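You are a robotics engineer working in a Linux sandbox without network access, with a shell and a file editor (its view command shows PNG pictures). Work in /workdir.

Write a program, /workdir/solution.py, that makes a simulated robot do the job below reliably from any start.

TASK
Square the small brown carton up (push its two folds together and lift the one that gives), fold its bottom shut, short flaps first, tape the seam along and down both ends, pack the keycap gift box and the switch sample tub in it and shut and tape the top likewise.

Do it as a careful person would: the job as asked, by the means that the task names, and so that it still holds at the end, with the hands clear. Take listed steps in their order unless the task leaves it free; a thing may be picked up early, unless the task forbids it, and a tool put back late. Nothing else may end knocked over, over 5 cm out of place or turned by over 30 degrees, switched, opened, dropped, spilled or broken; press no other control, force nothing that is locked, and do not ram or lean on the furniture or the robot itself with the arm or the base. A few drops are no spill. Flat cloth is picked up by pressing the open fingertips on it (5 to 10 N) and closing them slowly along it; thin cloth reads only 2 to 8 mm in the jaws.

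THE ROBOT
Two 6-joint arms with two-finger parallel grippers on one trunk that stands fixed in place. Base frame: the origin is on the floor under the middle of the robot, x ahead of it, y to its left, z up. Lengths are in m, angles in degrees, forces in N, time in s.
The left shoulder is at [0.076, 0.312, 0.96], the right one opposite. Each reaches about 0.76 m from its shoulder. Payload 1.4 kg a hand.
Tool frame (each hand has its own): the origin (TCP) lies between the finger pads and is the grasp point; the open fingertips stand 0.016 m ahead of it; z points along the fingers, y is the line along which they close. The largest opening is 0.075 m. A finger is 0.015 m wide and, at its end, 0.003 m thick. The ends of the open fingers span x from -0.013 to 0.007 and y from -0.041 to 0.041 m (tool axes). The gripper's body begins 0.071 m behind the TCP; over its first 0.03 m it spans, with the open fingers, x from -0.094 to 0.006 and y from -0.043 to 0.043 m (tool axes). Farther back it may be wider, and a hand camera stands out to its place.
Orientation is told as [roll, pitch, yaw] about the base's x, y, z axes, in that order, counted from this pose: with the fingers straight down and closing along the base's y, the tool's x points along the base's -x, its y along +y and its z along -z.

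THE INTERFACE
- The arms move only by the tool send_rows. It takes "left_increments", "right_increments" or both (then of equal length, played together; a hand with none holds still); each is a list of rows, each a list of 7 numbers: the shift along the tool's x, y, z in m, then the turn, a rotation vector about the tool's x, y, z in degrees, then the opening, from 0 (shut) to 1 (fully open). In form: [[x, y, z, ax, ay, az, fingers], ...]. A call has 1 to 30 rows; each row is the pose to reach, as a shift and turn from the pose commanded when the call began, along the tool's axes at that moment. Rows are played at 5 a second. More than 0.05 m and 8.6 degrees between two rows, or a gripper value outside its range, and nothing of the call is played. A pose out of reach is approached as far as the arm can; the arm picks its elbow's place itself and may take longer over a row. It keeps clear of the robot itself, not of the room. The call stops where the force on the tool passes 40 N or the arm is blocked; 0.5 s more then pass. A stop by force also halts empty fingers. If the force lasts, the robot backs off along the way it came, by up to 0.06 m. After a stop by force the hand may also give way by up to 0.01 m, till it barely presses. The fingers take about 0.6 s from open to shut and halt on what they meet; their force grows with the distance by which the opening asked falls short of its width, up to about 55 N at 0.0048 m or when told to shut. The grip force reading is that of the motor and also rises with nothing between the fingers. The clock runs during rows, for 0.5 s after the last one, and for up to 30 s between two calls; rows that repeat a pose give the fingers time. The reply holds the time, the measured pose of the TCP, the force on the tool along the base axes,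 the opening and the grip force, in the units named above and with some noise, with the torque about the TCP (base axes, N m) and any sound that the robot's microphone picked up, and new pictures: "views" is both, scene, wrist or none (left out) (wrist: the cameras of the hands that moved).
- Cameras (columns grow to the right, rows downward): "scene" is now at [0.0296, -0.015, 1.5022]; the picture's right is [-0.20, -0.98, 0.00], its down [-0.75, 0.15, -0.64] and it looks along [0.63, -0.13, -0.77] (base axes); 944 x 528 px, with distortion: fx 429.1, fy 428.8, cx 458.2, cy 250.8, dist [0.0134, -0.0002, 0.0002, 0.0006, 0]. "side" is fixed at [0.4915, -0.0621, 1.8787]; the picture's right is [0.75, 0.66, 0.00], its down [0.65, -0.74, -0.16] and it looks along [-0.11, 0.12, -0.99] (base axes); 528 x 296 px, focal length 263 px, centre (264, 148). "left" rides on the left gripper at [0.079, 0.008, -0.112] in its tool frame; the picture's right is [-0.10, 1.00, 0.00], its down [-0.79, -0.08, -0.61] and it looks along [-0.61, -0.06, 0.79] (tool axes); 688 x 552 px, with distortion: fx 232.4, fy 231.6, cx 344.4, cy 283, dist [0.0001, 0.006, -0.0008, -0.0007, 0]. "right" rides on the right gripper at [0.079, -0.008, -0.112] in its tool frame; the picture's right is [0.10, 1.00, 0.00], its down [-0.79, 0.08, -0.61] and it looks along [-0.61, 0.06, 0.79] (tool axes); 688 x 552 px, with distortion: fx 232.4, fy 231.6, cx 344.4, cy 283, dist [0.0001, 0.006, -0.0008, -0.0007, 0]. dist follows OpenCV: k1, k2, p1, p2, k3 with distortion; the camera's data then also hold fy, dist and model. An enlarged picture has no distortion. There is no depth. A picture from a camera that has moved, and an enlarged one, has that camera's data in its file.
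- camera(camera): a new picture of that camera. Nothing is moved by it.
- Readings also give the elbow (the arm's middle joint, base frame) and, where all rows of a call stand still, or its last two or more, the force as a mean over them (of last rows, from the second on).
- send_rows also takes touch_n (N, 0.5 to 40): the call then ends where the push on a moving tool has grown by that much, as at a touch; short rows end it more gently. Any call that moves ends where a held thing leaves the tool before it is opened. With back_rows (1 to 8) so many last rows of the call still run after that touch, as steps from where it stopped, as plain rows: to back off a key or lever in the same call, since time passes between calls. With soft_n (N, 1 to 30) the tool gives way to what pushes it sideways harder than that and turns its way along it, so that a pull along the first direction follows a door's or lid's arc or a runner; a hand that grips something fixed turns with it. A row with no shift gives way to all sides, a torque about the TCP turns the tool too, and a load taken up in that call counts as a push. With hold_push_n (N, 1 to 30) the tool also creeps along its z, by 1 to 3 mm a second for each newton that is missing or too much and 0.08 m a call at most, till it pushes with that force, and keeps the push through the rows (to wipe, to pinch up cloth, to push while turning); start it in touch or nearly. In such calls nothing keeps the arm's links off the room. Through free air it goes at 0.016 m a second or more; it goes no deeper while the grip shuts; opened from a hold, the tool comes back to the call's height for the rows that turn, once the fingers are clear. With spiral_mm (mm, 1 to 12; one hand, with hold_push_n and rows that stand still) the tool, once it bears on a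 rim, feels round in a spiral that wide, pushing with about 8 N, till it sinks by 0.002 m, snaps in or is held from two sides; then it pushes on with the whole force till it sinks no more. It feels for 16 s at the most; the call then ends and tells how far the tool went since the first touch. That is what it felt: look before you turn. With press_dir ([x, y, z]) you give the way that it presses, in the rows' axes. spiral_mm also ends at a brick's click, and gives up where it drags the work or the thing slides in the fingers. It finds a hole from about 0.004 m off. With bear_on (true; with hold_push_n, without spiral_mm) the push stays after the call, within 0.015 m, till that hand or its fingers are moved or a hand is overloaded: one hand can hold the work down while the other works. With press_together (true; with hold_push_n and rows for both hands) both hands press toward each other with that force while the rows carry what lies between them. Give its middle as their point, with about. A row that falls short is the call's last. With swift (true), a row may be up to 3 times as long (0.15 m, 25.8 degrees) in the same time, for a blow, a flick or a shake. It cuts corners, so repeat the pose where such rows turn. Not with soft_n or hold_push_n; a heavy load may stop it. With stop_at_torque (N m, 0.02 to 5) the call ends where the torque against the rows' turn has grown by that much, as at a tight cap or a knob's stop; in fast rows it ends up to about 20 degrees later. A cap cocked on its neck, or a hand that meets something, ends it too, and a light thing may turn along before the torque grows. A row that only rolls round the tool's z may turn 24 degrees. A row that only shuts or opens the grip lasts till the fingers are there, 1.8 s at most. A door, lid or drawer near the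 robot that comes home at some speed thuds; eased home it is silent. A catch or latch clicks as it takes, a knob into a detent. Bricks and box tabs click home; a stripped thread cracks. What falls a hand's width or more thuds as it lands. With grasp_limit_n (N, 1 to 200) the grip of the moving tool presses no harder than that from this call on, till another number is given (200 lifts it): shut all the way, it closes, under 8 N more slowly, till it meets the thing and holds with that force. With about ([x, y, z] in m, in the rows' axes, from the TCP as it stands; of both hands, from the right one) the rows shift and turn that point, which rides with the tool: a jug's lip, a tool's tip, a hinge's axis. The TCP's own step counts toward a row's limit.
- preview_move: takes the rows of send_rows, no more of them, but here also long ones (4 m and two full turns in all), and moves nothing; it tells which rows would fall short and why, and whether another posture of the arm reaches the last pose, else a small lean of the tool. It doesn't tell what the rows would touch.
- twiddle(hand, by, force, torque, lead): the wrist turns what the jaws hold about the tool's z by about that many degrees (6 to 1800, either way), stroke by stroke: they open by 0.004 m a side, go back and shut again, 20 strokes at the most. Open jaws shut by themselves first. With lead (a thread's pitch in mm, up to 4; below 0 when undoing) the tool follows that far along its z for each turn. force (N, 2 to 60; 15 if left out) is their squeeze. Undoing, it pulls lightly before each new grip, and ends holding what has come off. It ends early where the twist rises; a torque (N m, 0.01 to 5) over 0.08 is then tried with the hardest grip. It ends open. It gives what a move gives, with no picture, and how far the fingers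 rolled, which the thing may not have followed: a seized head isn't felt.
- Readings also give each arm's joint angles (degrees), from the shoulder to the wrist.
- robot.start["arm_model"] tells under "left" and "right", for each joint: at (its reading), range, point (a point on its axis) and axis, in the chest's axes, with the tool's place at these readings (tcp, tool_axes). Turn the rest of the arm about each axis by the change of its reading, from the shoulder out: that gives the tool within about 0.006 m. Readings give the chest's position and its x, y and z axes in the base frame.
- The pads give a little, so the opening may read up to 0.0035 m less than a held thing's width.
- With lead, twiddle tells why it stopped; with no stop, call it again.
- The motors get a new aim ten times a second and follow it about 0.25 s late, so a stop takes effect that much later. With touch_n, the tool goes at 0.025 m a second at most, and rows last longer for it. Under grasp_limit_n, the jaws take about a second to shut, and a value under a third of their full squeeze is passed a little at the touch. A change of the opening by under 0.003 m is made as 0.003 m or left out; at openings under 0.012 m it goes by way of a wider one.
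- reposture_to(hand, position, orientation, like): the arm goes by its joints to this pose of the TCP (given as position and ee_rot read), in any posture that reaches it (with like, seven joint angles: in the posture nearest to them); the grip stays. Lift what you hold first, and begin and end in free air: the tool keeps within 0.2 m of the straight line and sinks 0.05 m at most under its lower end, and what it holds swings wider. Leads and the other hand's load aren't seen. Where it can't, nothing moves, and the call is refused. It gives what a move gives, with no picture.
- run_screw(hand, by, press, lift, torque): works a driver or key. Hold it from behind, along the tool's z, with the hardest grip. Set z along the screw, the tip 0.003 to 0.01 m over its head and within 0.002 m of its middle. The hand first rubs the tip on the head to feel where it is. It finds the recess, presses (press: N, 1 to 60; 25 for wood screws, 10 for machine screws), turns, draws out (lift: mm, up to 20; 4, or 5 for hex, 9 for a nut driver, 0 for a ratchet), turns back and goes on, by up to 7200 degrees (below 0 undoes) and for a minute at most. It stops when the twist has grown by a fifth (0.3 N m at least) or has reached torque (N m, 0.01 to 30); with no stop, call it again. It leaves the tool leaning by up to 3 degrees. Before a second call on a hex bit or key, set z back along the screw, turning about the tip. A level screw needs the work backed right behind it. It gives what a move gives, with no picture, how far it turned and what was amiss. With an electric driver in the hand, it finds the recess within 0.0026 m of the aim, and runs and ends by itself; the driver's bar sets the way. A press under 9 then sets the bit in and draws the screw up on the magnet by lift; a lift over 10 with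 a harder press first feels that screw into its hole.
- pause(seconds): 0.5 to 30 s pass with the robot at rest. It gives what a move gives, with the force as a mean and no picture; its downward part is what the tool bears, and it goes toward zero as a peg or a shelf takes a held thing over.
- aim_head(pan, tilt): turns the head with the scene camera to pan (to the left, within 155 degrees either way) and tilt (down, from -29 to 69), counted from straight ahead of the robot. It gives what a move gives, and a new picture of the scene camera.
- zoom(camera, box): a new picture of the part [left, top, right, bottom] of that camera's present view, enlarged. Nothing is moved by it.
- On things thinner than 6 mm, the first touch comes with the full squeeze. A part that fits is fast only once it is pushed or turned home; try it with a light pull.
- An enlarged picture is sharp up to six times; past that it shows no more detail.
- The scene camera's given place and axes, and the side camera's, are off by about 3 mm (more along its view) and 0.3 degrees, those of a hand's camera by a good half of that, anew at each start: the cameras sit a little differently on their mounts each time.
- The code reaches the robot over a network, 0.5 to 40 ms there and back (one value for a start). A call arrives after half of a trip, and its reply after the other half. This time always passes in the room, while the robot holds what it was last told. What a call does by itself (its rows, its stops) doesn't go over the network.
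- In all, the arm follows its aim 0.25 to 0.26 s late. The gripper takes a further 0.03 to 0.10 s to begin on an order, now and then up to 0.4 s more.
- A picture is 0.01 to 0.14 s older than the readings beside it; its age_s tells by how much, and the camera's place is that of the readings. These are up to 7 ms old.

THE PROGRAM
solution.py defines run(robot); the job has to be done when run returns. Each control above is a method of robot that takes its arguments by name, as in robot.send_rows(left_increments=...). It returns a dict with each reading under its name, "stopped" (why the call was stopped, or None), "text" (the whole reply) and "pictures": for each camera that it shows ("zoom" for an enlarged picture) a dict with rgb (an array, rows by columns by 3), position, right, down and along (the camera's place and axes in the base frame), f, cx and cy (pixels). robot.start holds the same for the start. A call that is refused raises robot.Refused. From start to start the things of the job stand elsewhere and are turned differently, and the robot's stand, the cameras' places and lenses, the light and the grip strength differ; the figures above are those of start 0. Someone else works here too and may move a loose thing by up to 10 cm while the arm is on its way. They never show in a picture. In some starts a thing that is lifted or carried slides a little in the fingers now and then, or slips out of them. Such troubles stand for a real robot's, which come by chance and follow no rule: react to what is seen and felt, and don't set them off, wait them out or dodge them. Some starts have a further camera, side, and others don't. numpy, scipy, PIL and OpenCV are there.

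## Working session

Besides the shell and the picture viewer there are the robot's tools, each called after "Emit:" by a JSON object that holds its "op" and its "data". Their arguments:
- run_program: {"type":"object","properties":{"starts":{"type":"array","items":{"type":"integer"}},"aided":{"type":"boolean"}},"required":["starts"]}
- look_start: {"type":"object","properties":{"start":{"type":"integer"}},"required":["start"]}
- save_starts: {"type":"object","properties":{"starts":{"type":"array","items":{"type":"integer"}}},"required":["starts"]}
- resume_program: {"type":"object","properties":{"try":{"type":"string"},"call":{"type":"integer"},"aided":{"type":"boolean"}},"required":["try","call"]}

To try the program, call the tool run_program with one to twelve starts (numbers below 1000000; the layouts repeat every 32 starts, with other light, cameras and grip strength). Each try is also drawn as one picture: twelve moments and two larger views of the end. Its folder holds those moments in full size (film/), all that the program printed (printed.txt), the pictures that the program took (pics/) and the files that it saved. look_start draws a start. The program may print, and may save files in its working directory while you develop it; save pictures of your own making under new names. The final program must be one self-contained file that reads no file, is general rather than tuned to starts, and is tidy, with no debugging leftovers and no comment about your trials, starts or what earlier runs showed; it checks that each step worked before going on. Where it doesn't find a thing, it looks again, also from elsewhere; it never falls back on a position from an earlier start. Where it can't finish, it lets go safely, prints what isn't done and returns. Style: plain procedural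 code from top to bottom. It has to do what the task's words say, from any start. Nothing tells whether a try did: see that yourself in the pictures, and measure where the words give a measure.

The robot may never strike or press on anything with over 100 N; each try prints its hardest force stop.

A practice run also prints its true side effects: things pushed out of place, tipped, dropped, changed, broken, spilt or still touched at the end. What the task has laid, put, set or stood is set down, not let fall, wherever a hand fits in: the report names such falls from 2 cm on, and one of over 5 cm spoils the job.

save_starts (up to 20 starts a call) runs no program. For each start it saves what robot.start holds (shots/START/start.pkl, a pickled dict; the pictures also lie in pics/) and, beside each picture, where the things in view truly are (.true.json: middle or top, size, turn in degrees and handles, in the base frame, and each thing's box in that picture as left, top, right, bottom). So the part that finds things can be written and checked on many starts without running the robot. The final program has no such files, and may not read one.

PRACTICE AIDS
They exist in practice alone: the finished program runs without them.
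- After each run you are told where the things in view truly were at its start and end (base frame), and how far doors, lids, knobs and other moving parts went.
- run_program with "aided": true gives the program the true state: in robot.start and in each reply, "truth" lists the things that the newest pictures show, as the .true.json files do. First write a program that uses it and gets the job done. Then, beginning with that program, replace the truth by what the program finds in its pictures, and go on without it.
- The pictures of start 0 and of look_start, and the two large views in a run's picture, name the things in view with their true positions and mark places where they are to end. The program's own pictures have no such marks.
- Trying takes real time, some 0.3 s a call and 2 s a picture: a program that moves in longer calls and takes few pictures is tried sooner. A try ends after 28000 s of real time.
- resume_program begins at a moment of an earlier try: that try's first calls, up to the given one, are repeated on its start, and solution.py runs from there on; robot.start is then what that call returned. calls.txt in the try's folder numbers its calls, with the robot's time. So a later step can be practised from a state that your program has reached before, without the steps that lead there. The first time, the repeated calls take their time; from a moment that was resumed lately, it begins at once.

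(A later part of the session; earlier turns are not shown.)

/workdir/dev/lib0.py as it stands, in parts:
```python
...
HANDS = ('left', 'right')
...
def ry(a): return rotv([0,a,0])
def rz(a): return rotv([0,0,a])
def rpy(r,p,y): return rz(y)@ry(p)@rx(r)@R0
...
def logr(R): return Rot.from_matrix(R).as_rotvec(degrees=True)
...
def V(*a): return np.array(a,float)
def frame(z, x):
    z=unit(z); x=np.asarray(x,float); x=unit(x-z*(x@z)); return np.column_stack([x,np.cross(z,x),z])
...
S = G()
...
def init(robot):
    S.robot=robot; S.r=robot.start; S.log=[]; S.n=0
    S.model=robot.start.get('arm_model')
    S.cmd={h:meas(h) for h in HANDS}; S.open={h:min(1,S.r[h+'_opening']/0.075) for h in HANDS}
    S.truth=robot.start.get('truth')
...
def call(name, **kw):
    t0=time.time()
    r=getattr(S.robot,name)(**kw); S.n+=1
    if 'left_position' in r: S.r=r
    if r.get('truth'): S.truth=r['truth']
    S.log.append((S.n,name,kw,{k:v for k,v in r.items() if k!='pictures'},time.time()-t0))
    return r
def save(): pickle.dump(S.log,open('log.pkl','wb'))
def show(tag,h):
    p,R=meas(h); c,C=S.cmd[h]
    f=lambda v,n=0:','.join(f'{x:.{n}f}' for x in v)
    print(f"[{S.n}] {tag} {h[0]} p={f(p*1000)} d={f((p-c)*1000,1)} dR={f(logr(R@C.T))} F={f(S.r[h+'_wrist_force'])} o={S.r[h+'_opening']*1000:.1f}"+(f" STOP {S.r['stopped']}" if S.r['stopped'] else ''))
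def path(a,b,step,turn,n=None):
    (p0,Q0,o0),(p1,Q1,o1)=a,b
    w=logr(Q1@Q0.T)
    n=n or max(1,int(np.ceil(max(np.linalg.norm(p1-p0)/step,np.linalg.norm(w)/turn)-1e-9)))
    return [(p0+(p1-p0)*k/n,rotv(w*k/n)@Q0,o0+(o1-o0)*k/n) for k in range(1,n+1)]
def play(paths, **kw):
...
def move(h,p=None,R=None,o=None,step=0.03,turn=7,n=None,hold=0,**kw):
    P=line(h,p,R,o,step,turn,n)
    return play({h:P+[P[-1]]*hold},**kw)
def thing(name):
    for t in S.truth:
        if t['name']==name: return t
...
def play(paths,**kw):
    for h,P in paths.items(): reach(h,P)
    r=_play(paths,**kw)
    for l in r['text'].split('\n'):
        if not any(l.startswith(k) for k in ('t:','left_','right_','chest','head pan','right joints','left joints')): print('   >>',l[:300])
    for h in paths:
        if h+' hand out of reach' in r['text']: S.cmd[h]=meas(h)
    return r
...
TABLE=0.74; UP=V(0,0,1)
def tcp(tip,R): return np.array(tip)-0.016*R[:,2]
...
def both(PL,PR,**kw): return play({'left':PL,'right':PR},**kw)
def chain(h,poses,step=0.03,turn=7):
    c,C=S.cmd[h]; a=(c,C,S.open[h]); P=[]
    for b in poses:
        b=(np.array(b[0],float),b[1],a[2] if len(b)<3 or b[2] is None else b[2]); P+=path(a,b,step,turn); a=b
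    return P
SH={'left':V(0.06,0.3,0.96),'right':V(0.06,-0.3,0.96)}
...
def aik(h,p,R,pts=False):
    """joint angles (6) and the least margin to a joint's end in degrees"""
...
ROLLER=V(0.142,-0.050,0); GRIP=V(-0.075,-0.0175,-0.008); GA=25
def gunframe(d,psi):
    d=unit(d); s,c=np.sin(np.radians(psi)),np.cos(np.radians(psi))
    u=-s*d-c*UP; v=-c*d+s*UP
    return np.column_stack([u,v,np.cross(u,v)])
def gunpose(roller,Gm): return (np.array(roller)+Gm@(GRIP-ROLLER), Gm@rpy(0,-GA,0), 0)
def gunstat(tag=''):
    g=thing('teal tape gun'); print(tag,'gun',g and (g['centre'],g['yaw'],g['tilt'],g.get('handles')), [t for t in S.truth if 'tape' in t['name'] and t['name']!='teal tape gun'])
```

```bash
cd /workdir; ls; ls dev; wc -l dev/*.py
```

```text
__pycache__
dev
pics
runs
shots
solution.py
start0
tmp
dry.py
e1.py
e2.py
e3.py
e4.py
e5.py
lib0.py
mk.sh
mont.py
off.py
   42 dev/dry.py
   14 dev/e1.py
   20 dev/e2.py
   26 dev/e3.py
   20 dev/e4.py
   22 dev/e5.py
  183 dev/lib0.py
   19 dev/mont.py
   21 dev/off.py
  367 total
```

```bash
cd /workdir/dev; cat lib0.py; cat e5.py; cat dry.py; cat mk.sh; cat mont.py; cat off.py
```

```text
import numpy as np, cv2, pickle, json, time
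from scipy.spatial.transform import Rotation as Rot
np.set_printoptions(precision=4, suppress=True, linewidth=200)
R0 = np.diag([-1., 1., -1.])
HANDS = ('left', 'right')
def rotv(v): return Rot.from_rotvec(np.asarray(v, float), degrees=True).as_matrix()
def rx(a): return rotv([a,0,0])
def ry(a): return rotv([0,a,0])
def rz(a): return rotv([0,0,a])
def rpy(r,p,y): return rz(y)@ry(p)@rx(r)@R0
def to_rpy(R): return Rot.from_matrix(R@R0.T).as_euler('xyz', degrees=True)
def logr(R): return Rot.from_matrix(R).as_rotvec(degrees=True)
def unit(v): v=np.asarray(v,float); return v/np.linalg.norm(v)
def V(*a): return np.array(a,float)
def frame(z, x):
    z=unit(z); x=np.asarray(x,float); x=unit(x-z*(x@z)); return np.column_stack([x,np.cross(z,x),z])
class G: pass
S = G()
def fk(m, q, chest=V(0,0,0.96), links=False):
    R=np.eye(3); t=np.zeros(3); pts=[]; axes=[]
    for i in range(7):
        p=np.array(m['point'][i]); a=np.array(m['axis'][i])
        pts.append(R@p+t+chest); axes.append(R@a)
        if i==2: continue
        Ri=rotv(unit(a)*(q[i]-m['at'][i]))
        t=R@(p-Ri@p)+t; R=R@Ri
    Rt=Rot.from_matrix(np.array(m['tool_axes']).T).as_matrix()
    P=R@np.array(m['tcp'])+t+chest
    if links: return P,R@Rt,np.array(pts),np.array(axes)
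    return P,R@Rt
def ik(m,p,R,q0=None,it=60):
    q=np.array(m['at'] if q0 is None else q0,float); lo,hi=np.array(m['range']).T
    for k in range(it):
        P,Q,pts,ax=fk(m,q,links=True)
        e=np.r_[p-P,np.radians(logr(R@Q.T))*0.2]
        if np.linalg.norm(e)<1e-5: break
        J=np.vstack([np.cross(ax,P-pts).T,ax.T*0.2])
        d=np.degrees(J.T@np.linalg.solve(J@J.T+1e-4*np.eye(6),e))
        d*=min(1,25/max(abs(d).max(),1e-9))
        q=np.clip(q+d,lo,hi)
    P,Q=fk(m,q)
    return q,np.linalg.norm(p-P),np.linalg.norm(logr(R@Q.T))
def init(robot):
    S.robot=robot; S.r=robot.start; S.log=[]; S.n=0
    S.model=robot.start.get('arm_model')
    S.cmd={h:meas(h) for h in HANDS}; S.open={h:min(1,S.r[h+'_opening']/0.075) for h in HANDS}
    S.truth=robot.start.get('truth')
def meas(h): return np.array(S.r[h+'_position']), rpy(*S.r[h+'_ee_rot'])
def call(name, **kw):
    t0=time.time()
    r=getattr(S.robot,name)(**kw); S.n+=1
    if 'left_position' in r: S.r=r
    if r.get('truth'): S.truth=r['truth']
    S.log.append((S.n,name,kw,{k:v for k,v in r.items() if k!='pictures'},time.time()-t0))
    return r
def save(): pickle.dump(S.log,open('log.pkl','wb'))
def show(tag,h):
    p,R=meas(h); c,C=S.cmd[h]
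    f=lambda v,n=0:','.join(f'{x:.{n}f}' for x in v)
    print(f"[{S.n}] {tag} {h[0]} p={f(p*1000)} d={f((p-c)*1000,1)} dR={f(logr(R@C.T))} F={f(S.r[h+'_wrist_force'])} o={S.r[h+'_opening']*1000:.1f}"+(f" STOP {S.r['stopped']}" if S.r['stopped'] else ''))
def path(a,b,step,turn,n=None):
    (p0,Q0,o0),(p1,Q1,o1)=a,b
    w=logr(Q1@Q0.T)
    n=n or max(1,int(np.ceil(max(np.linalg.norm(p1-p0)/step,np.linalg.norm(w)/turn)-1e-9)))
    return [(p0+(p1-p0)*k/n,rotv(w*k/n)@Q0,o0+(o1-o0)*k/n) for k in range(1,n+1)]
def play(paths, **kw):
    n=max(len(v) for v in paths.values())
    paths={h:v+[v[-1]]*(n-len(v)) for h,v in paths.items()}
    for i in range(0,n,30):
        a={}
        for h,v in paths.items():
            c,C=S.cmd[h]
            a[h+'_increments']=[[*map(float,C.T@(p-c)),*map(float,logr(C.T@R)),float(np.clip(o,0,1))] for p,R,o in v[i:i+30]]
        k2=dict(kw)
        if i+30<n: k2.pop('views',None)
        r=call('send_rows',**a,**k2)
        for h,v in paths.items():
            p,R,o=v[i:i+30][-1]; S.cmd[h]=(p,R); S.open[h]=o
        if r['stopped']:
            for h in paths: S.cmd[h]=meas(h)
            break
    return r
def line(h,p=None,R=None,o=None,step=0.03,turn=7,n=None):
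    c,C=S.cmd[h]
    return path((c,C,S.open[h]),(c if p is None else np.array(p,float),C if R is None else R,S.open[h] if o is None else o),step,turn,n)
def move(h,p=None,R=None,o=None,step=0.03,turn=7,n=None,hold=0,**kw):
    P=line(h,p,R,o,step,turn,n)
    return play({h:P+[P[-1]]*hold},**kw)
def thing(name):
    for t in S.truth:
        if t['name']==name: return t
def project(pic,P):
    P=np.asarray(P,float)-pic['position']
    x=P@pic['right']/(P@pic['along']); y=P@pic['down']/(P@pic['along'])
    if 'dist' in pic and pic['dist'] is not None:
        k1,k2,p1,p2,k3=pic['dist']; r2=x*x+y*y; g=1+k1*r2+k2*r2*r2+k3*r2**3
        x,y=x*g+2*p1*x*y+p2*(r2+2*x*x),y*g+p1*(r2+2*y*y)+2*p2*x*y
    return np.stack([pic['cx']+pic['f']*x,pic['cy']+pic.get('fy',pic['f'])*y],-1)
def ray(pic,uv):
    uv=np.asarray(uv,float); x0=(uv[...,0]-pic['cx'])/pic['f']; y0=(uv[...,1]-pic['cy'])/pic.get('fy',pic['f']); x,y=x0,y0
    if 'dist' in pic and pic['dist'] is not None:
        k1,k2,p1,p2,k3=pic['dist']
        for _ in range(8):
            r2=x*x+y*y; g=1+k1*r2+k2*r2*r2+k3*r2**3
            x,y=(x0-2*p1*x*y-p2*(r2+2*x*x))/g,(y0-p1*(r2+2*y*y)-2*p2*x*y)/g
    return x[...,None]*np.array(pic['right'])+y[...,None]*np.array(pic['down'])+np.array(pic['along'])
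def onz(pic,uv,z):
    d=ray(pic,uv); p=np.array(pic['position']); return p+d*((z-p[2])/d[...,2])[...,None]
def loadpic(base):
    d=json.load(open(base+'.json')); d={k:(np.array(v) if isinstance(v,list) else v) for k,v in d.items()}
    d['rgb']=cv2.imread(base+'.png')[:,:,::-1].copy(); return d
def reach(h,P,verbose=True):
    q=np.array(S.r[h+'_joint angles']); worst=0
    for i,(p,R,o) in enumerate(P):
        q,e,a=ik(S.model[h],p,R,q)
        if e>0.002 or a>1:
            if verbose: print('UNREACH',h,i,len(P),p,to_rpy(R).round(),q.round(),round(e,4),round(a,1))
            return False
    return True
_play=play
def play(paths,**kw):
    for h,P in paths.items(): reach(h,P)
    r=_play(paths,**kw)
    for l in r['text'].split('\n'):
        if not any(l.startswith(k) for k in ('t:','left_','right_','chest','head pan','right joints','left joints')): print('   >>',l[:300])
    for h in paths:
        if h+' hand out of reach' in r['text']: S.cmd[h]=meas(h)
    return r
def zoom_at(cam,pic,P,half):
    u=project(pic,P); H,W=pic['rgb'].shape[:2]; hy=half*H/W
    x=np.clip(u[0],half,W-half); y=np.clip(u[1],hy,H-hy)
    return call('zoom',camera=cam,box=[float(x-half),float(y-hy),float(x+half),float(y+hy)])['pictures']['zoom']
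TABLE=0.74; UP=V(0,0,1)
def tcp(tip,R): return np.array(tip)-0.016*R[:,2]
def tipof(h): p,R=meas(h); return p+0.016*R[:,2]
def status(tag=''):
    c=thing('small brown carton'); s=f"[{S.n}] {tag} C={','.join(str(round(x*1000)) for x in c['centre'])} y{c['yaw']:.0f} t{c['tilt']}" if c else tag
    for t in sorted(S.truth,key=lambda t:t['name'].split()[::-1]):
        if 'moves' in t and (abs(t['now'])>0.5): s+=' '+''.join(w[0].upper() if i==0 else w[0] for i,w in enumerate(t['name'].split()[3:])).replace('Bbf','Kbf').replace('Btf','Ktf').replace('Bw','Kw')+f"={t['now']:.1f}"
    print(s)
def look(tag='',cam='scene'):
    r=call('camera',camera=cam); status(tag); return r['pictures'][cam]
def both(PL,PR,**kw): return play({'left':PL,'right':PR},**kw)
def chain(h,poses,step=0.03,turn=7):
    c,C=S.cmd[h]; a=(c,C,S.open[h]); P=[]
    for b in poses:
        b=(np.array(b[0],float),b[1],a[2] if len(b)<3 or b[2] is None else b[2]); P+=path(a,b,step,turn); a=b
    return P
SH={'left':V(0.06,0.3,0.96),'right':V(0.06,-0.3,0.96)}
LO=V(-148,-88,2,-88,2,-118); HI=V(173,118,175,88,178,118)
def aik(h,p,R,pts=False):
    """joint angles (6) and the least margin to a joint's end in degrees"""
    w=np.asarray(p)-0.1664*R[:,2]-0.044*R[:,0]-SH[h]
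    az=np.arctan2(w[1],w[0]); A=rz(np.degrees(az)); Q=A.T@R; z=Q[:,2]
    side=np.arcsin(np.clip(z[1],-1,1)); ph=np.arctan2(-z[2],z[0])
    if ph<-2.0: ph+=2*np.pi
    a=np.hypot(w[0],w[1])-0.074*np.cos(ph)-0.02; b=w[2]+0.074*np.sin(ph)
    l1,l2=0.264,0.2522; d=np.hypot(a,b); over=max(0,d-(l1+l2-1e-4)); d=np.clip(d,0.02,l1+l2-1e-4)
    th=np.arctan2(b,a)+np.arccos(np.clip((l1*l1+d*d-l2*l2)/(2*l1*d),-1,1))
    inner=np.degrees(np.arccos((l1*l1+l2*l2-d*d)/(2*l1*l2)))
    q2=90-np.degrees(th); q4=193.76-inner; q5=np.degrees(ph)-q2-q4+90
    B=ry(np.degrees(ph))@rz(np.degrees(side)); x=B.T@Q[:,0]; roll=np.degrees(np.arctan2(x[1],-x[2]))
    s=1 if h=='right' else -1
    q=V(s*np.degrees(az),q2,q4,q5,90-s*np.degrees(side),s*roll)
    m=min((q-LO).min(),(HI-q).min(),q4-20)-over*1000
    if not pts: return q,m
    s0=SH[h]+A@V(0.02,0,0); el=s0+A@V(l1*np.cos(th),0,l1*np.sin(th)); j5=s0+A@V(a,0,b)
    return q,m,np.array([s0,el,j5,w+SH[h]])
def reach(h,P,verbose=True):
    for i,(p,R,o) in enumerate(P):
        q,m=aik(h,p,R)
        if m<0:
            if verbose: print('UNREACH',h,i,len(P),p,to_rpy(R).round(),q.round()); raise RuntimeError('unreachable')
            return False
    return True
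ROLLER=V(0.142,-0.050,0); GRIP=V(-0.075,-0.0175,-0.008); GA=25
def gunframe(d,psi):
    d=unit(d); s,c=np.sin(np.radians(psi)),np.cos(np.radians(psi))
    u=-s*d-c*UP; v=-c*d+s*UP
    return np.column_stack([u,v,np.cross(u,v)])
def gunpose(roller,Gm): return (np.array(roller)+Gm@(GRIP-ROLLER), Gm@rpy(0,-GA,0), 0)
def gunstat(tag=''):
    g=thing('teal tape gun'); print(tag,'gun',g and (g['centre'],g['yaw'],g['tilt'],g.get('handles')), [t for t in S.truth if 'tape' in t['name'] and t['name']!='teal tape gun'])
def run(robot):
    init(robot)
    try:
        g=thing('teal tape gun'); Gm=rz(g['yaw']); c=np.array(g['centre']); p=c+Gm@GRIP; R=Gm@rpy(0,-GA,0)
        t=thing('small brown carton'); cc=np.array(t['centre']); cc[2]=TABLE; Y=rz(t['yaw']+90); ex=Y@V(0,-1,0); ez=Y@V(1,0,0)
        RL=Y@rpy(-35,-15,0); l=cc-0.085*ex
        both(chain('left',[(tcp(l+0.15*UP,RL),RL,0),(tcp(l+0.02*UP,RL),RL,0),(tcp(l+0.003*UP,RL),RL,0)]),chain('right',[(p+0.12*UP,R,0.6),(p+0.03*UP,R,0.6),(p,R,0.6)]))
        pic=call('aim_head',pan=-25,tilt=52)['pictures']['scene']
        move('right',o=0,hold=3,views='wrist'); show('grip','right')
        move('right',p+0.15*UP,step=0.015,hold=3,views='wrist'); show('lift','right'); gunstat()
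        r0=cc+0.20*ex+V(0,0,0.0122+0.012); Gu=gunframe(-ex,10)
        play({'right':chain('right',[gunpose(r0+0.05*UP,Gu)],0.02,4)},views='both'); show('up','right'); gunstat()
        for dz in (0.01,0.004,0,-0.004):
            move('right',*gunpose(r0+dz*UP,Gu),step=0.005,hold=2); show(f'dz {dz}','right')
        zoom_at('scene',pic,r0+0.02*UP,80)
        for s in (0.02,0.05,0.10):
            r=move('right',*gunpose(r0-0.004*UP-s*ex,Gu),step=0.005,views='wrist'); show(f's {s}','right'); gunstat()
        zoom_at('scene',pic,r0-0.05*ex+0.02*UP,80); zoom_at('right',r['pictures']['right'],r0-0.08*ex,110)
        r=move('right',*gunpose(r0+0.03*UP-0.13*ex,Gu),step=0.005,views='wrist'); show('air','right')
        zoom_at('scene',pic,r0-0.05*ex+0.02*UP,80); zoom_at('right',r['pictures']['right'],r0-0.10*ex,110)
    finally:
        save()
"""Kinematic dry run of solution.py: dry.py START  or  dry.py RUN CALL (state from that run's log)"""
import sys,runpy,json,copy,io,contextlib
from off import *
class Refused(Exception): pass
class Fake:
    Refused=Refused
    def __init__(s,st): s.start=st; s.r=dict(st); s.n=0; s.pose={h:(np.array(st[h+'_position']),rpy(*st[h+'_ee_rot'])) for h in HANDS}; s.t=0; s.trace=[]
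    def rep(s):
        s.n+=1; r=dict(s.r); r['text']='t: 0'; r['t']=round(s.t,1)
        for h in HANDS:
            r[h+'_position']=list(s.pose[h][0]); r[h+'_ee_rot']=list(to_rpy(s.pose[h][1])); q=aik(h,*s.pose[h])[0]; r[h+'_joint angles']=list(np.insert(q,2,0))
        r['pictures']=dict(s.start['pictures']); r['pictures']['zoom']=r['pictures']['scene']; return r
    def send_rows(s,**k):
        for h in HANDS:
            rows=k.get(h+'_increments')
            if rows is None: continue
            assert 1<=len(rows)<=30
            p,R=s.pose[h]; a=np.zeros(3); A=np.eye(3); f=3 if k.get('swift') else 1
            for w in rows:
                b=np.array(w[:3]); B=rotv(w[3:6])
                if np.linalg.norm(b-a)>0.05*f or np.linalg.norm(logr(B@A.T))>8.6*f: raise Refused('step too long')
                a,A=b,B; s.trace.append((h,p+R@a,R@A,w[6]))
            s.pose[h]=(p+R@a,R@A); s.r[h+'_opening']=w[6]*0.075; n=len(rows)
        s.t+=n*0.2+0.5
        return s.rep()
    def reposture_to(s,hand,position,orientation,**k): s.pose[hand]=(np.array(position),rpy(*orientation)); return s.rep()
    def __getattr__(s,n): return lambda **k: s.rep()
if len(sys.argv)==2:
    n=sys.argv[1]; st=pickle.load(open(f'/workdir/shots/{n}/start.pkl','rb')); T={}
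    for f in glob.glob(f'/workdir/shots/{n}/pics/*.true.json'):
        for t in json.load(open(f))['things']: T[t['name']]=t
    st['truth']=list(T.values())
else:
    st=pickle.load(open('/workdir/shots/0/start.pkl','rb'))
    for l in pickle.load(open(rundir(sys.argv[1])+'/log.pkl','rb')):
        if l[0]<=int(sys.argv[2]): st.update(l[3])
os.chdir('/workdir/tmp'); f=Fake(st); buf=io.StringIO()
try:
    with contextlib.redirect_stdout(buf): runpy.run_path('/workdir/solution.py')['run'](f)
    print('dry ok',f.n,'calls',round(f.t),'s; margins',{h:round(min([aik(*t[:3])[1] for t in f.trace if t[0]==h] or [99])) for h in HANDS})
except Exception as e:
    import traceback; print('\n'.join(buf.getvalue().split('\n')[-4:])); print(''.join(l for l in traceback.format_exc().splitlines(True) if 'solution' in l),repr(e)); sys.exit(1)
#!/bin/bash
# usage: mk.sh file1 file2 ... -> solution.py
cd /workdir/dev; cat "$@" > ../solution.py; python3 -m py_compile ../solution.py
import sys,glob,os
from PIL import Image, ImageDraw
# usage: mont.py run|last cols width pattern...
run=sys.argv[1]
d=sorted(glob.glob('/workdir/runs/*'),key=lambda s:int(os.path.basename(s).split('_')[0]))
d=d[-1] if run=='last' else [x for x in d if int(os.path.basename(x).split('_')[0])==int(run)][0]
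cols=int(sys.argv[2]); w=int(sys.argv[3]); fs=[]
for p in sys.argv[4:]:
    fs+=sorted(glob.glob(d+'/'+(p if '/' in p else 'pics/'+p+'*.png')))
ims=[Image.open(f).convert('RGB') for f in fs]
ims=[i.resize((w,int(i.height*w/i.width)),Image.LANCZOS) for i in ims]
rows=[ims[i:i+cols] for i in range(0,len(ims),cols)]
W=Image.new('RGB',(w*cols,sum(max(i.height for i in r) for r in rows))); y=0; k=0
for r in rows:
    for j,i in enumerate(r):
        D=ImageDraw.Draw(i); D.rectangle([0,0,90,12],fill=(0,0,0)); D.text((2,0),os.path.basename(fs[k])[:-4],fill=(255,255,0)); k+=1
        W.paste(i,(j*w,y))
    y+=max(i.height for i in r)
W.save('/workdir/tmp/m.jpg',quality=88); print(d,len(fs),W.size)
from lib0 import *
st=pickle.load(open('/workdir/shots/0/start.pkl','rb')); M=st['arm_model']
import glob,os
def rundir(n):
    d=sorted(glob.glob('/workdir/runs/*'),key=lambda s:int(os.path.basename(s).split('_')[0]))
    return d[-1] if n=='last' else [x for x in d if int(os.path.basename(x).split('_')[0])==int(n)][0]
def pic(n,name): return loadpic(rundir(n)+'/pics/'+name)
def rect(p,o,a,b,ra,rb,res=0.0005,grid=0.02):
    A=np.arange(ra[0],ra[1],res); B=np.arange(rb[1],rb[0],-res)
    P=np.array(o)+A[None,:,None]*np.array(a)+B[:,None,None]*np.array(b)
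    u=project(p,P).astype(np.float32)
    im=cv2.remap(p['rgb'],u[...,0],u[...,1],cv2.INTER_LINEAR)
    if grid:
        ov=im.copy()
        for x in np.arange(np.ceil(ra[0]/grid)*grid,ra[1],grid):
            c=int((x-ra[0])/res); cv2.line(ov,(c,0),(c,len(B)),(255,255,255),1); cv2.putText(im,f'{x*1000:.0f}',(c+2,10),0,0.35,(255,255,0)); cv2.putText(ov,f'{x*1000:.0f}',(c+2,10),0,0.35,(255,255,0))
        for y in np.arange(np.ceil(rb[0]/grid)*grid,rb[1],grid):
            c=int((rb[1]-y)/res); cv2.line(ov,(0,c),(len(A),c),(255,255,255),1); cv2.putText(im,f'{y*1000:.0f}',(0,c-2),0,0.35,(255,255,0)); cv2.putText(ov,f'{y*1000:.0f}',(0,c-2),0,0.35,(255,255,0))
        im=cv2.addWeighted(im,0.75,ov,0.25,0)
    return im
def out(im): cv2.imwrite('/workdir/tmp/m.jpg',im[:,:,::-1],[1,90])
```

View /workdir/start0/pics/000_scene.png

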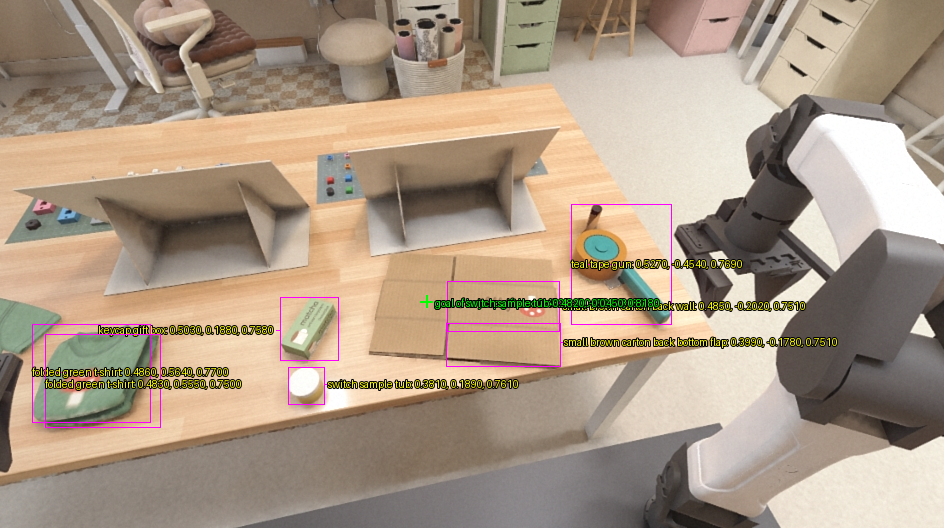

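```bash
cd /workdir; ls runs; ls runs/014*/pics | head -30; cat shots/3/pics/000_scene.true.json | head -c 3500
```

```text
003_start0
004_start0
005_start3
006_start3
007_start3
008_start3
009_start3
010_start8
011_start8
012_start8
013_start8
014_start8
024_scene.json
024_scene.png
026_scene.json
026_scene.png
029_scene.json
029_scene.png
032_scene.json
032_scene.png
036_scene.json
036_scene.png
040_scene.json
040_scene.png
044_scene.json
044_scene.png
048_scene.json
048_scene.png
051_scene.json
051_scene.png
{"time_s": 0.0, "things": [{"name": "small brown carton", "centre": [0.407, -0.033, 0.742], "size": [0.22, 0.101, 0.004], "yaw": -95.0, "tilt": 0, "foot_top_z": [0.74, 0.743]}, {"name": "keycap gift box", "centre": [0.382, 0.204, 0.758], "size": [0.11, 0.052, 0.036], "yaw": -169.0, "tilt": 0, "foot_top_z": [0.74, 0.776], "box": [390, 228, 426, 291]}, {"name": "small brown carton inside", "top": [0.363, -0.029, 0.818], "size": [0.208, 0.138], "yaw": -95.0}, {"name": "switch sample tub", "centre": [0.513, 0.301, 0.761], "size": [0.053, 0.053, 0.042], "yaw": 41.0, "tilt": 0, "foot_top_z": [0.74, 0.782], "box": [367, 175, 395, 208]}, {"name": "folded green t-shirt", "centre": [0.386, 0.564, 0.77], "size": [0.163, 0.178, 0.02], "yaw": -89.0, "tilt": 0, "foot_top_z": [0.76, 0.78], "box": [176, 173, 282, 255]}, {"name": "folded green t-shirt", "centre": [0.383, 0.555, 0.75], "size": [0.163, 0.178, 0.02], "yaw": -91.0, "tilt": 0, "foot_top_z": [0.738, 0.762], "box": [183, 197, 288, 264]}, {"name": "teal tape gun", "centre": [0.473, -0.458, 0.769], "size": [0.307, 0.125, 0.058], "yaw": -2.0, "tilt": 0, "foot_top_z": [0.74, 0.798], "handles": [[0.379, -0.472, 0.769]], "box": [743, 223, 832, 388]}, {"name": "small brown carton right bottom flap", "centre": [0.306, -0.21, 0.744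], "handles": [[0.279, -0.184, 0.744]], "moves": "turns", "axis": [0.09, 1.0, -0.03], "pivot": [0.344, -0.214, 0.744], "now": -0.0, "shut_open": [90.0, 0.0]}, {"name": "small brown carton right wall", "centre": [0.391, -0.218, 0.744], "moves": "turns", "axis": [-1.0, 0.09, 0.0], "pivot": [0.398, -0.143, 0.743], "now": 2.0, "shut_open": [90.0, 0.0]}, {"name": "small brown carton back bottom flap", "centre": [0.306, -0.175, 0.751], "handles": [[0.273, -0.208, 0.751]], "moves": "turns", "axis": [-0.09, -1.0, 0.0], "pivot": [0.344, -0.178, 0.751], "now": 0.0, "shut_open": [90.0, 0.0], "box": [543, 309, 680, 394]}, {"name": "small brown carton back wall", "centre": [0.394, -0.183, 0.751], "moves": "turns", "axis": [-1.0, 0.09, 0.0], "pivot": [0.384, -0.292, 0.749], "now": 178.0, "shut_open": [90.0, 0.0], "box": [552, 260, 688, 351]}, {"name": "small brown carton back top flap", "centre": [0.483, -0.19, 0.751], "handles": [[0.512, -0.193, 0.751]], "moves": "turns", "axis": [0.09, 1.0, 0.0], "pivot": [0.445, -0.187, 0.751], "now": 0.0, "shut_open": [90.0, 0.0], "box": [567, 229, 691, 297]}]}
```

```bash
cd /workdir/dev; ls ../runs/00[3-6]*/pics | grep png | tr '\n' ' '; cat > /tmp/a.py <<'E'
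from off import *
import lib0
# margins for right hand: travel azimuth a (deg; 90=+y, 180=-x), psi, for GA
for GAv in (0,25,45,65):
  lib0.GA=GAv
  print('GA',GAv)
  for a in (0,45,90,110,135,160,180,225,270):
    d=V(np.cos(np.radians(a)),np.sin(np.radians(a)),0); c=V(0.42,-0.12,0.92); s=''
    for (off,dz,psi) in ((-0.125,-0.05,-10),(-0.125,-0.05,0),(-0.11,0.012,0),(0,0.012,0),(0,0.012,30),(0.11,0.012,30),(0.125,-0.05,50),(0.125,-0.05,70)):
        p,R,_=lib0.gunpose(c+off*d+dz*UP,gunframe(d,psi)); q,m=aik('right',p,R); s+=f' {m:5.0f}'
    print(a,s)
E
python3 -c "import sys; sys.path.insert(0,'.'); exec(open('/tmp/a.py').read())"
```

```text
000_left.png 000_right.png 000_scene.png 000_side.png 001_zoom.png 002_zoom.png 003_zoom.png 004_zoom.png 005_scene.png 000_left.png 000_right.png 000_scene.png 000_side.png 002_right.png 002_scene.png 003_zoom.png 006_right.png 006_scene.png 007_zoom.png 014_zoom.png 000_left.png 000_right.png 000_scene.png 000_side.png 002_scene.png 003_zoom.png 004_zoom.png 005_right.png 006_zoom.png 007_right.png 008_zoom.png 009_right.png 011_zoom.png 012_right.png 014_zoom.png 000_left.png 000_right.png 000_scene.png 000_side.png 002_scene.png 008_scene.png 010_scene.png 012_scene.png 014_scene.png 016_scene.png 018_scene.png 020_scene.png GA 0
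0    -56   -60   -73  -121  -182  -268  -306  -336
45    -33   -37   -52   -63   -89  -194  -240  -274
90    -52   -62   -62   -62   -32   -32   -12     8
110    -52   -62   -62   -62   -32   -32   -12     8
135    -52   -62   -62   -62   -32   -32   -12     0
160    -52   -62   -62   -62   -32   -32   -12   -29
180    -52   -62   -62   -62   -32   -32   -12  -228
225   -262  -238  -241  -151   -82   -63   -41   -31
270   -260  -246  -253  -205  -177  -163  -143  -142
GA 25
0    -46   -52   -79  -132  -214  -295  -344  -391
45      7     2   -11   -11  -103  -196  -265  -327
90    -55   -59   -57   -45   -53   -39   -36   -83
110    -55   -51   -52   -61   -49   -62   -54   -37
135    -36   -33   -35   -45   -31   -43   -32   -10
160     -7    -7    -8   -17   -12   -24   -17    -3
180    -90   -36   -58     4    20    16     9   -48
225   -248  -212  -228  -152   -61   -51   -32   -25
270   -262  -241  -259  -216  -181  -176  -152  -158
GA 45
0    -35   -43   -81  -128  -230  -311  -371  -428
45      9     2   -11   -16  -144  -236  -311  -380
90    -60   -58   -55   -37   -26   -57  -122  -202
110    -44   -45   -47   -60   -55   -37   -24   -77
135    -21   -22   -24   -37   -39   -59   -56   -41
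160    -47     2   -23    -7   -11   -29   -40   -47
180   -127   -68   -95   -15    17    10    -6   -55
225   -241  -193  -216  -146   -36   -38   -23   -20
270   -247  -221  -245  -206  -164  -168  -142  -154
GA 65
0    -22   -31   -71  -115  -237  -319  -387  -452
45      7    -2   -17   -31  -183  -274  -352  -424
90    -59   -57   -54   -35   -64  -140  -198  -268
110    -37   -43   -46   -60   -39   -61   -97  -161
135    -22   -19   -26   -35   -52   -49   -26   -25
160   -106   -49   -83   -16   -18   -42   -51   -13
180   -162  -100  -130   -56    10    -3   -46    -3
225   -235  -179  -206  -137   -13   -23   -12   -13
270   -220  -186  -217  -179  -129  -141  -115  -135
```

```bash
cd /workdir/dev; cat > s1.py <<'E'
from off import *
import lib0, itertools
def gp(roller,Gm,GAv,gu,flip):
    R=Gm@rpy(0,-GAv,0)@(rz(180) if flip else np.eye(3))
    return np.array(roller)+Gm@(V(gu,-0.0175,-0.005)-ROLLER),R
res=[]
for flip in (0,1):
 for GAv in (0,15,30,45):
  best=[]
  for a in range(0,360,15):
    d=V(np.cos(np.radians(a)),np.sin(np.radians(a)),0)
    for cx in (0.36,0.42,0.48):
      for cy in (-0.3,-0.2,-0.1,0,0.1):
        w=99
        for zt in (0.843,0.92):
          c=V(cx,cy,zt)
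          for (off,dz,psis) in ((-0.125,-0.04,(-20,-10,0)),(-0.11,0.012,(-20,-10,0,10,20)),(0,0.012,(0,15,30,45)),(0.11,0.012,(30,45,60)),(0.125,-0.05,(45,60,75))):
            w=min(w,max(aik('right',*gp(c+off*d+dz*UP,gunframe(d,psi),GAv,-0.055,flip))[1] for psi in psis))
            if w<-15: break
          if w<-15: break
        best.append((round(w),a,cx,cy))
  best.sort(reverse=True); print(flip,GAv,best[:9])
E
time python3 s1.py
```

```text
0 0 [(-15, 15, 0.42, -0.2), (-16, 30, 0.36, -0.1), (-17, 30, 0.36, -0.2), (-18, 15, 0.42, -0.3), (-19, 345, 0.36, -0.3), (-19, 30, 0.42, -0.1), (-20, 45, 0.36, -0.1), (-20, 30, 0.42, -0.2), (-21, 45, 0.36, 0)]
0 15 [(1, 165, 0.36, -0.2), (-8, 195, 0.36, 0), (-9, 150, 0.48, -0.3), (-10, 180, 0.42, -0.1), (-12, 150, 0.42, -0.3), (-13, 150, 0.36, -0.3), (-14, 165, 0.42, -0.2), (-15, 135, 0.36, -0.3), (-15, 45, 0.36, -0.1)]
0 30 [(9, 165, 0.36, -0.2), (-2, 150, 0.36, -0.3), (-8, 180, 0.36, 0), (-9, 150, 0.48, -0.2), (-9, 135, 0.48, -0.3), (-11, 165, 0.42, -0.1), (-12, 165, 0.42, -0.2), (-15, 195, 0.36, -0.1), (-16, 165, 0.48, 0)]
0 45 [(-1, 150, 0.36, -0.3), (-6, 165, 0.36, -0.2), (-8, 180, 0.36, -0.1), (-8, 135, 0.36, -0.3), (-15, 345, 0.42, -0.3), (-15, 150, 0.48, -0.1), (-15, 120, 0.36, -0.3), (-15, 30, 0.42, -0.1), (-15, 0, 0.42, -0.1)]
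1 0 [(37, 135, 0.48, 0.1), (36, 135, 0.42, 0.1), (33, 120, 0.48, 0), (32, 120, 0.42, 0.1), (31, 135, 0.36, 0.1), (30, 120, 0.48, 0.1), (30, 120, 0.42, 0), (30, 105, 0.48, 0), (29, 120, 0.36, 0.1)]
1 15 [(50, 150, 0.42, 0.1), (47, 135, 0.48, 0), (45, 135, 0.48, 0.1), (44, 150, 0.36, 0.1), (40, 165, 0.36, 0.1), (40, 135, 0.42, 0), (39, 150, 0.48, 0), (39, 150, 0.36, 0), (39, 120, 0.48, -0.1)]
1 30 [(42, 135, 0.48, -0.1), (41, 150, 0.42, 0), (39, 135, 0.48, 0), (37, 120, 0.48, -0.2), (36, 150, 0.36, 0.1), (35, 150, 0.36, 0), (34, 135, 0.42, -0.1), (34, 105, 0.48, -0.3), (33, 165, 0.36, 0)]
1 45 [(29, 150, 0.36, 0), (29, 135, 0.42, -0.1), (29, 105, 0.48, -0.3), (28, 120, 0.42, -0.2), (27, 105, 0.42, -0.3), (26, 120, 0.48, -0.2), (24, 135, 0.36, -0.1), (24, 135, 0.36, -0.2), (23, 150, 0.36, -0.1)]
real	0m2.899s
user	0m2.982s
sys	0m0.052s
```

```bash
cd /workdir/dev; cat >> lib0.py <<'E'
GB=20; GRIPB=V(-0.045,-0.0175,0.0); RB=rpy(0,-GB,0)@rz(180); ROLL=V(0.036,0.009,0)
def gunpose(roller,Gm): return (np.array(roller)+Gm@(GRIPB-ROLLER), Gm@RB, 0)
def az(a): return V(np.cos(np.radians(a)),np.sin(np.radians(a)),0)
E
cat > e5.py <<'E'
def run(robot):
    init(robot)
    try:
        g=thing('teal tape gun'); Gm=rz(g['yaw']); c=np.array(g['centre']); p=c+Gm@V(-0.07,-0.0175,-0.003); R=Gm@rpy(0,-20,0)
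        t=thing('small brown carton'); cc=np.array(t['centre']); cc[2]=TABLE; Y=rz(t['yaw']+90); ex=Y@V(0,-1,0); ez=Y@V(1,0,0)
        RL=Y@rpy(-35,-15,0); l=cc-0.085*ex
        both(chain('left',[(tcp(l+0.15*UP,RL),RL,0),(tcp(l+0.02*UP,RL),RL,0),(tcp(l+0.001*UP,RL),RL,0)]),chain('right',[(p+0.12*UP,R,0.6),(p+0.03*UP,R,0.6),(p,R,0.6)]))
        move('right',o=0,hold=3); show('grip','right')
        piv=c+Gm@ROLL; T=55
        play({'right':chain('right',[(piv+rz(a)@(p-piv)+0.003*UP,rz(a)@R) for a in np.linspace(0,T,12)]+[(piv+rz(T)@(p-piv),rz(T)@R)])}); show('turned','right')
        move('right',o=0.6,hold=2); p1,R1=S.cmd['right']
        G2=rz(T)@Gm; c2=piv-G2@ROLL; p2=c2+G2@GRIPB; R2=G2@RB
        Rm=G2@rpy(0,0,-90)
        play({'right':chain('right',[(p1+0.09*UP,R1),(p1+0.09*UP,Rm),(p2+0.09*UP,R2)],turn=8)})
        pic=call('aim_head',pan=-25,tilt=52)['pictures']['scene']; gunstat(); print('expected',c2,g['yaw']+T)
        play({'right':chain('right',[(p2+0.03*UP,R2),(p2,R2)],0.015)})
        move('right',o=0,hold=3,views='wrist'); show('gripB','right')
        move('right',p2+0.15*UP,step=0.015,hold=3,views='both'); show('lift','right'); gunstat()
        r0=cc+0.20*ex+V(0,0,0.0122+0.012); Gu=gunframe(-ex,10)
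        play({'right':chain('right',[gunpose(r0+0.05*UP,Gu)],0.02,4)},views='both'); show('up','right'); gunstat()
    finally:
        save()
E
./mk.sh lib0.py e5.py; python3 dry.py 3
```

```text
[2] grip r p=402,-473,766 d=0.0,0.0,0.0 dR=0,0,0 F=1,-0,0 o=0.0
[3] turned r p=467,-551,766 d=0.0,0.0,0.0 dR=-0,0,0 F=1,-0,0 o=0.0
UNREACH right 14 27 [ 0.4667 -0.5509  0.856 ] [  0.   0. -37.] [-32.  74.  16.  90.  90.   5.]

    with contextlib.redirect_stdout(buf): runpy.run_path('/workdir/solution.py')['run'](f)
  File "/workdir/solution.py", line 200, in run
  File "/workdir/solution.py", line 122, in play
  File "/workdir/solution.py", line 173, in reach
 RuntimeError('unreachable')
```

```bash
cd /workdir/dev; cat >> lib0.py <<'E'
def afk(h,q):
    s=1 if h=='right' else -1
    th=np.radians(90-q[1]); fo=th-np.radians(q[2]-13.76); ph=q[1]+q[2]+q[3]-90; A=rz(s*q[0])
    w=V(0.02+0.264*np.cos(th)+0.2522*np.cos(fo),0,0.264*np.sin(th)+0.2522*np.sin(fo))+ry(ph)@V(0.074,0,0)
    B=A@ry(ph)@rz(s*(90-q[4])); ro=np.radians(s*q[5]); R=frame(B[:,0],B@V(0,np.sin(ro),-np.cos(ro)))
    return SH[h]+A@w+0.1664*R[:,2]+0.044*R[:,0],R
def jchain(h,poses,step=0.035,turn=7.5):
    c,C=S.cmd[h]; q0=aik(h,c,C)[0]; o0=S.open[h]; P=[]
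    for b in poses:
        q1=aik(h,b[0],b[1])[0]; o1=o0 if len(b)<3 or b[2] is None else b[2]; n=1
        while True:
            W=[afk(h,q0+(q1-q0)*k/n) for k in range(n+1)]
            if all(np.linalg.norm(a[0]-b_[0])<=step and np.linalg.norm(logr(a[1]@b_[1].T))<=turn for a,b_ in zip(W,W[1:])): break
            n+=1
        P+=[(p,R,o0+(o1-o0)*k/n) for k,(p,R) in enumerate(W)][1:]; q0,o0=q1,o1
    return P
E
python3 - <<'E'
from off import *
for h in HANDS:
    p=V(0.4,0.1,0.9); R=rpy(20,-30,40); q,m=aik(h,p,R); P,Q=afk(h,q); print(P-p,logr(Q@R.T))
E
sed -i "s|play({'right':chain('right',\[(p1+0.09\*UP,R1),(p1+0.09\*UP,Rm),(p2+0.09\*UP,R2)\],turn=8)})|move('right',p1+0.09*UP); P=jchain('right',[(p2+0.09*UP,R2)]); print(min(x[0][2] for x in P)); play({'right':P})|; s|play({'right':chain('right',\[gunpose(r0+0.05\*UP,Gu)\],0.02,4)}|play({'right':jchain('right',[gunpose(r0+0.05*UP,Gu)],0.02,4)}|" e5.py; ./mk.sh lib0.py e5.py; python3 dry.py 3
```

```text
[0. 0. 0.] [ 0. -0.  0.]
[0. 0. 0.] [ 0. -0. -0.]
dry ok 12 calls 33 s; margins {'left': 7, 'right': 8}
```

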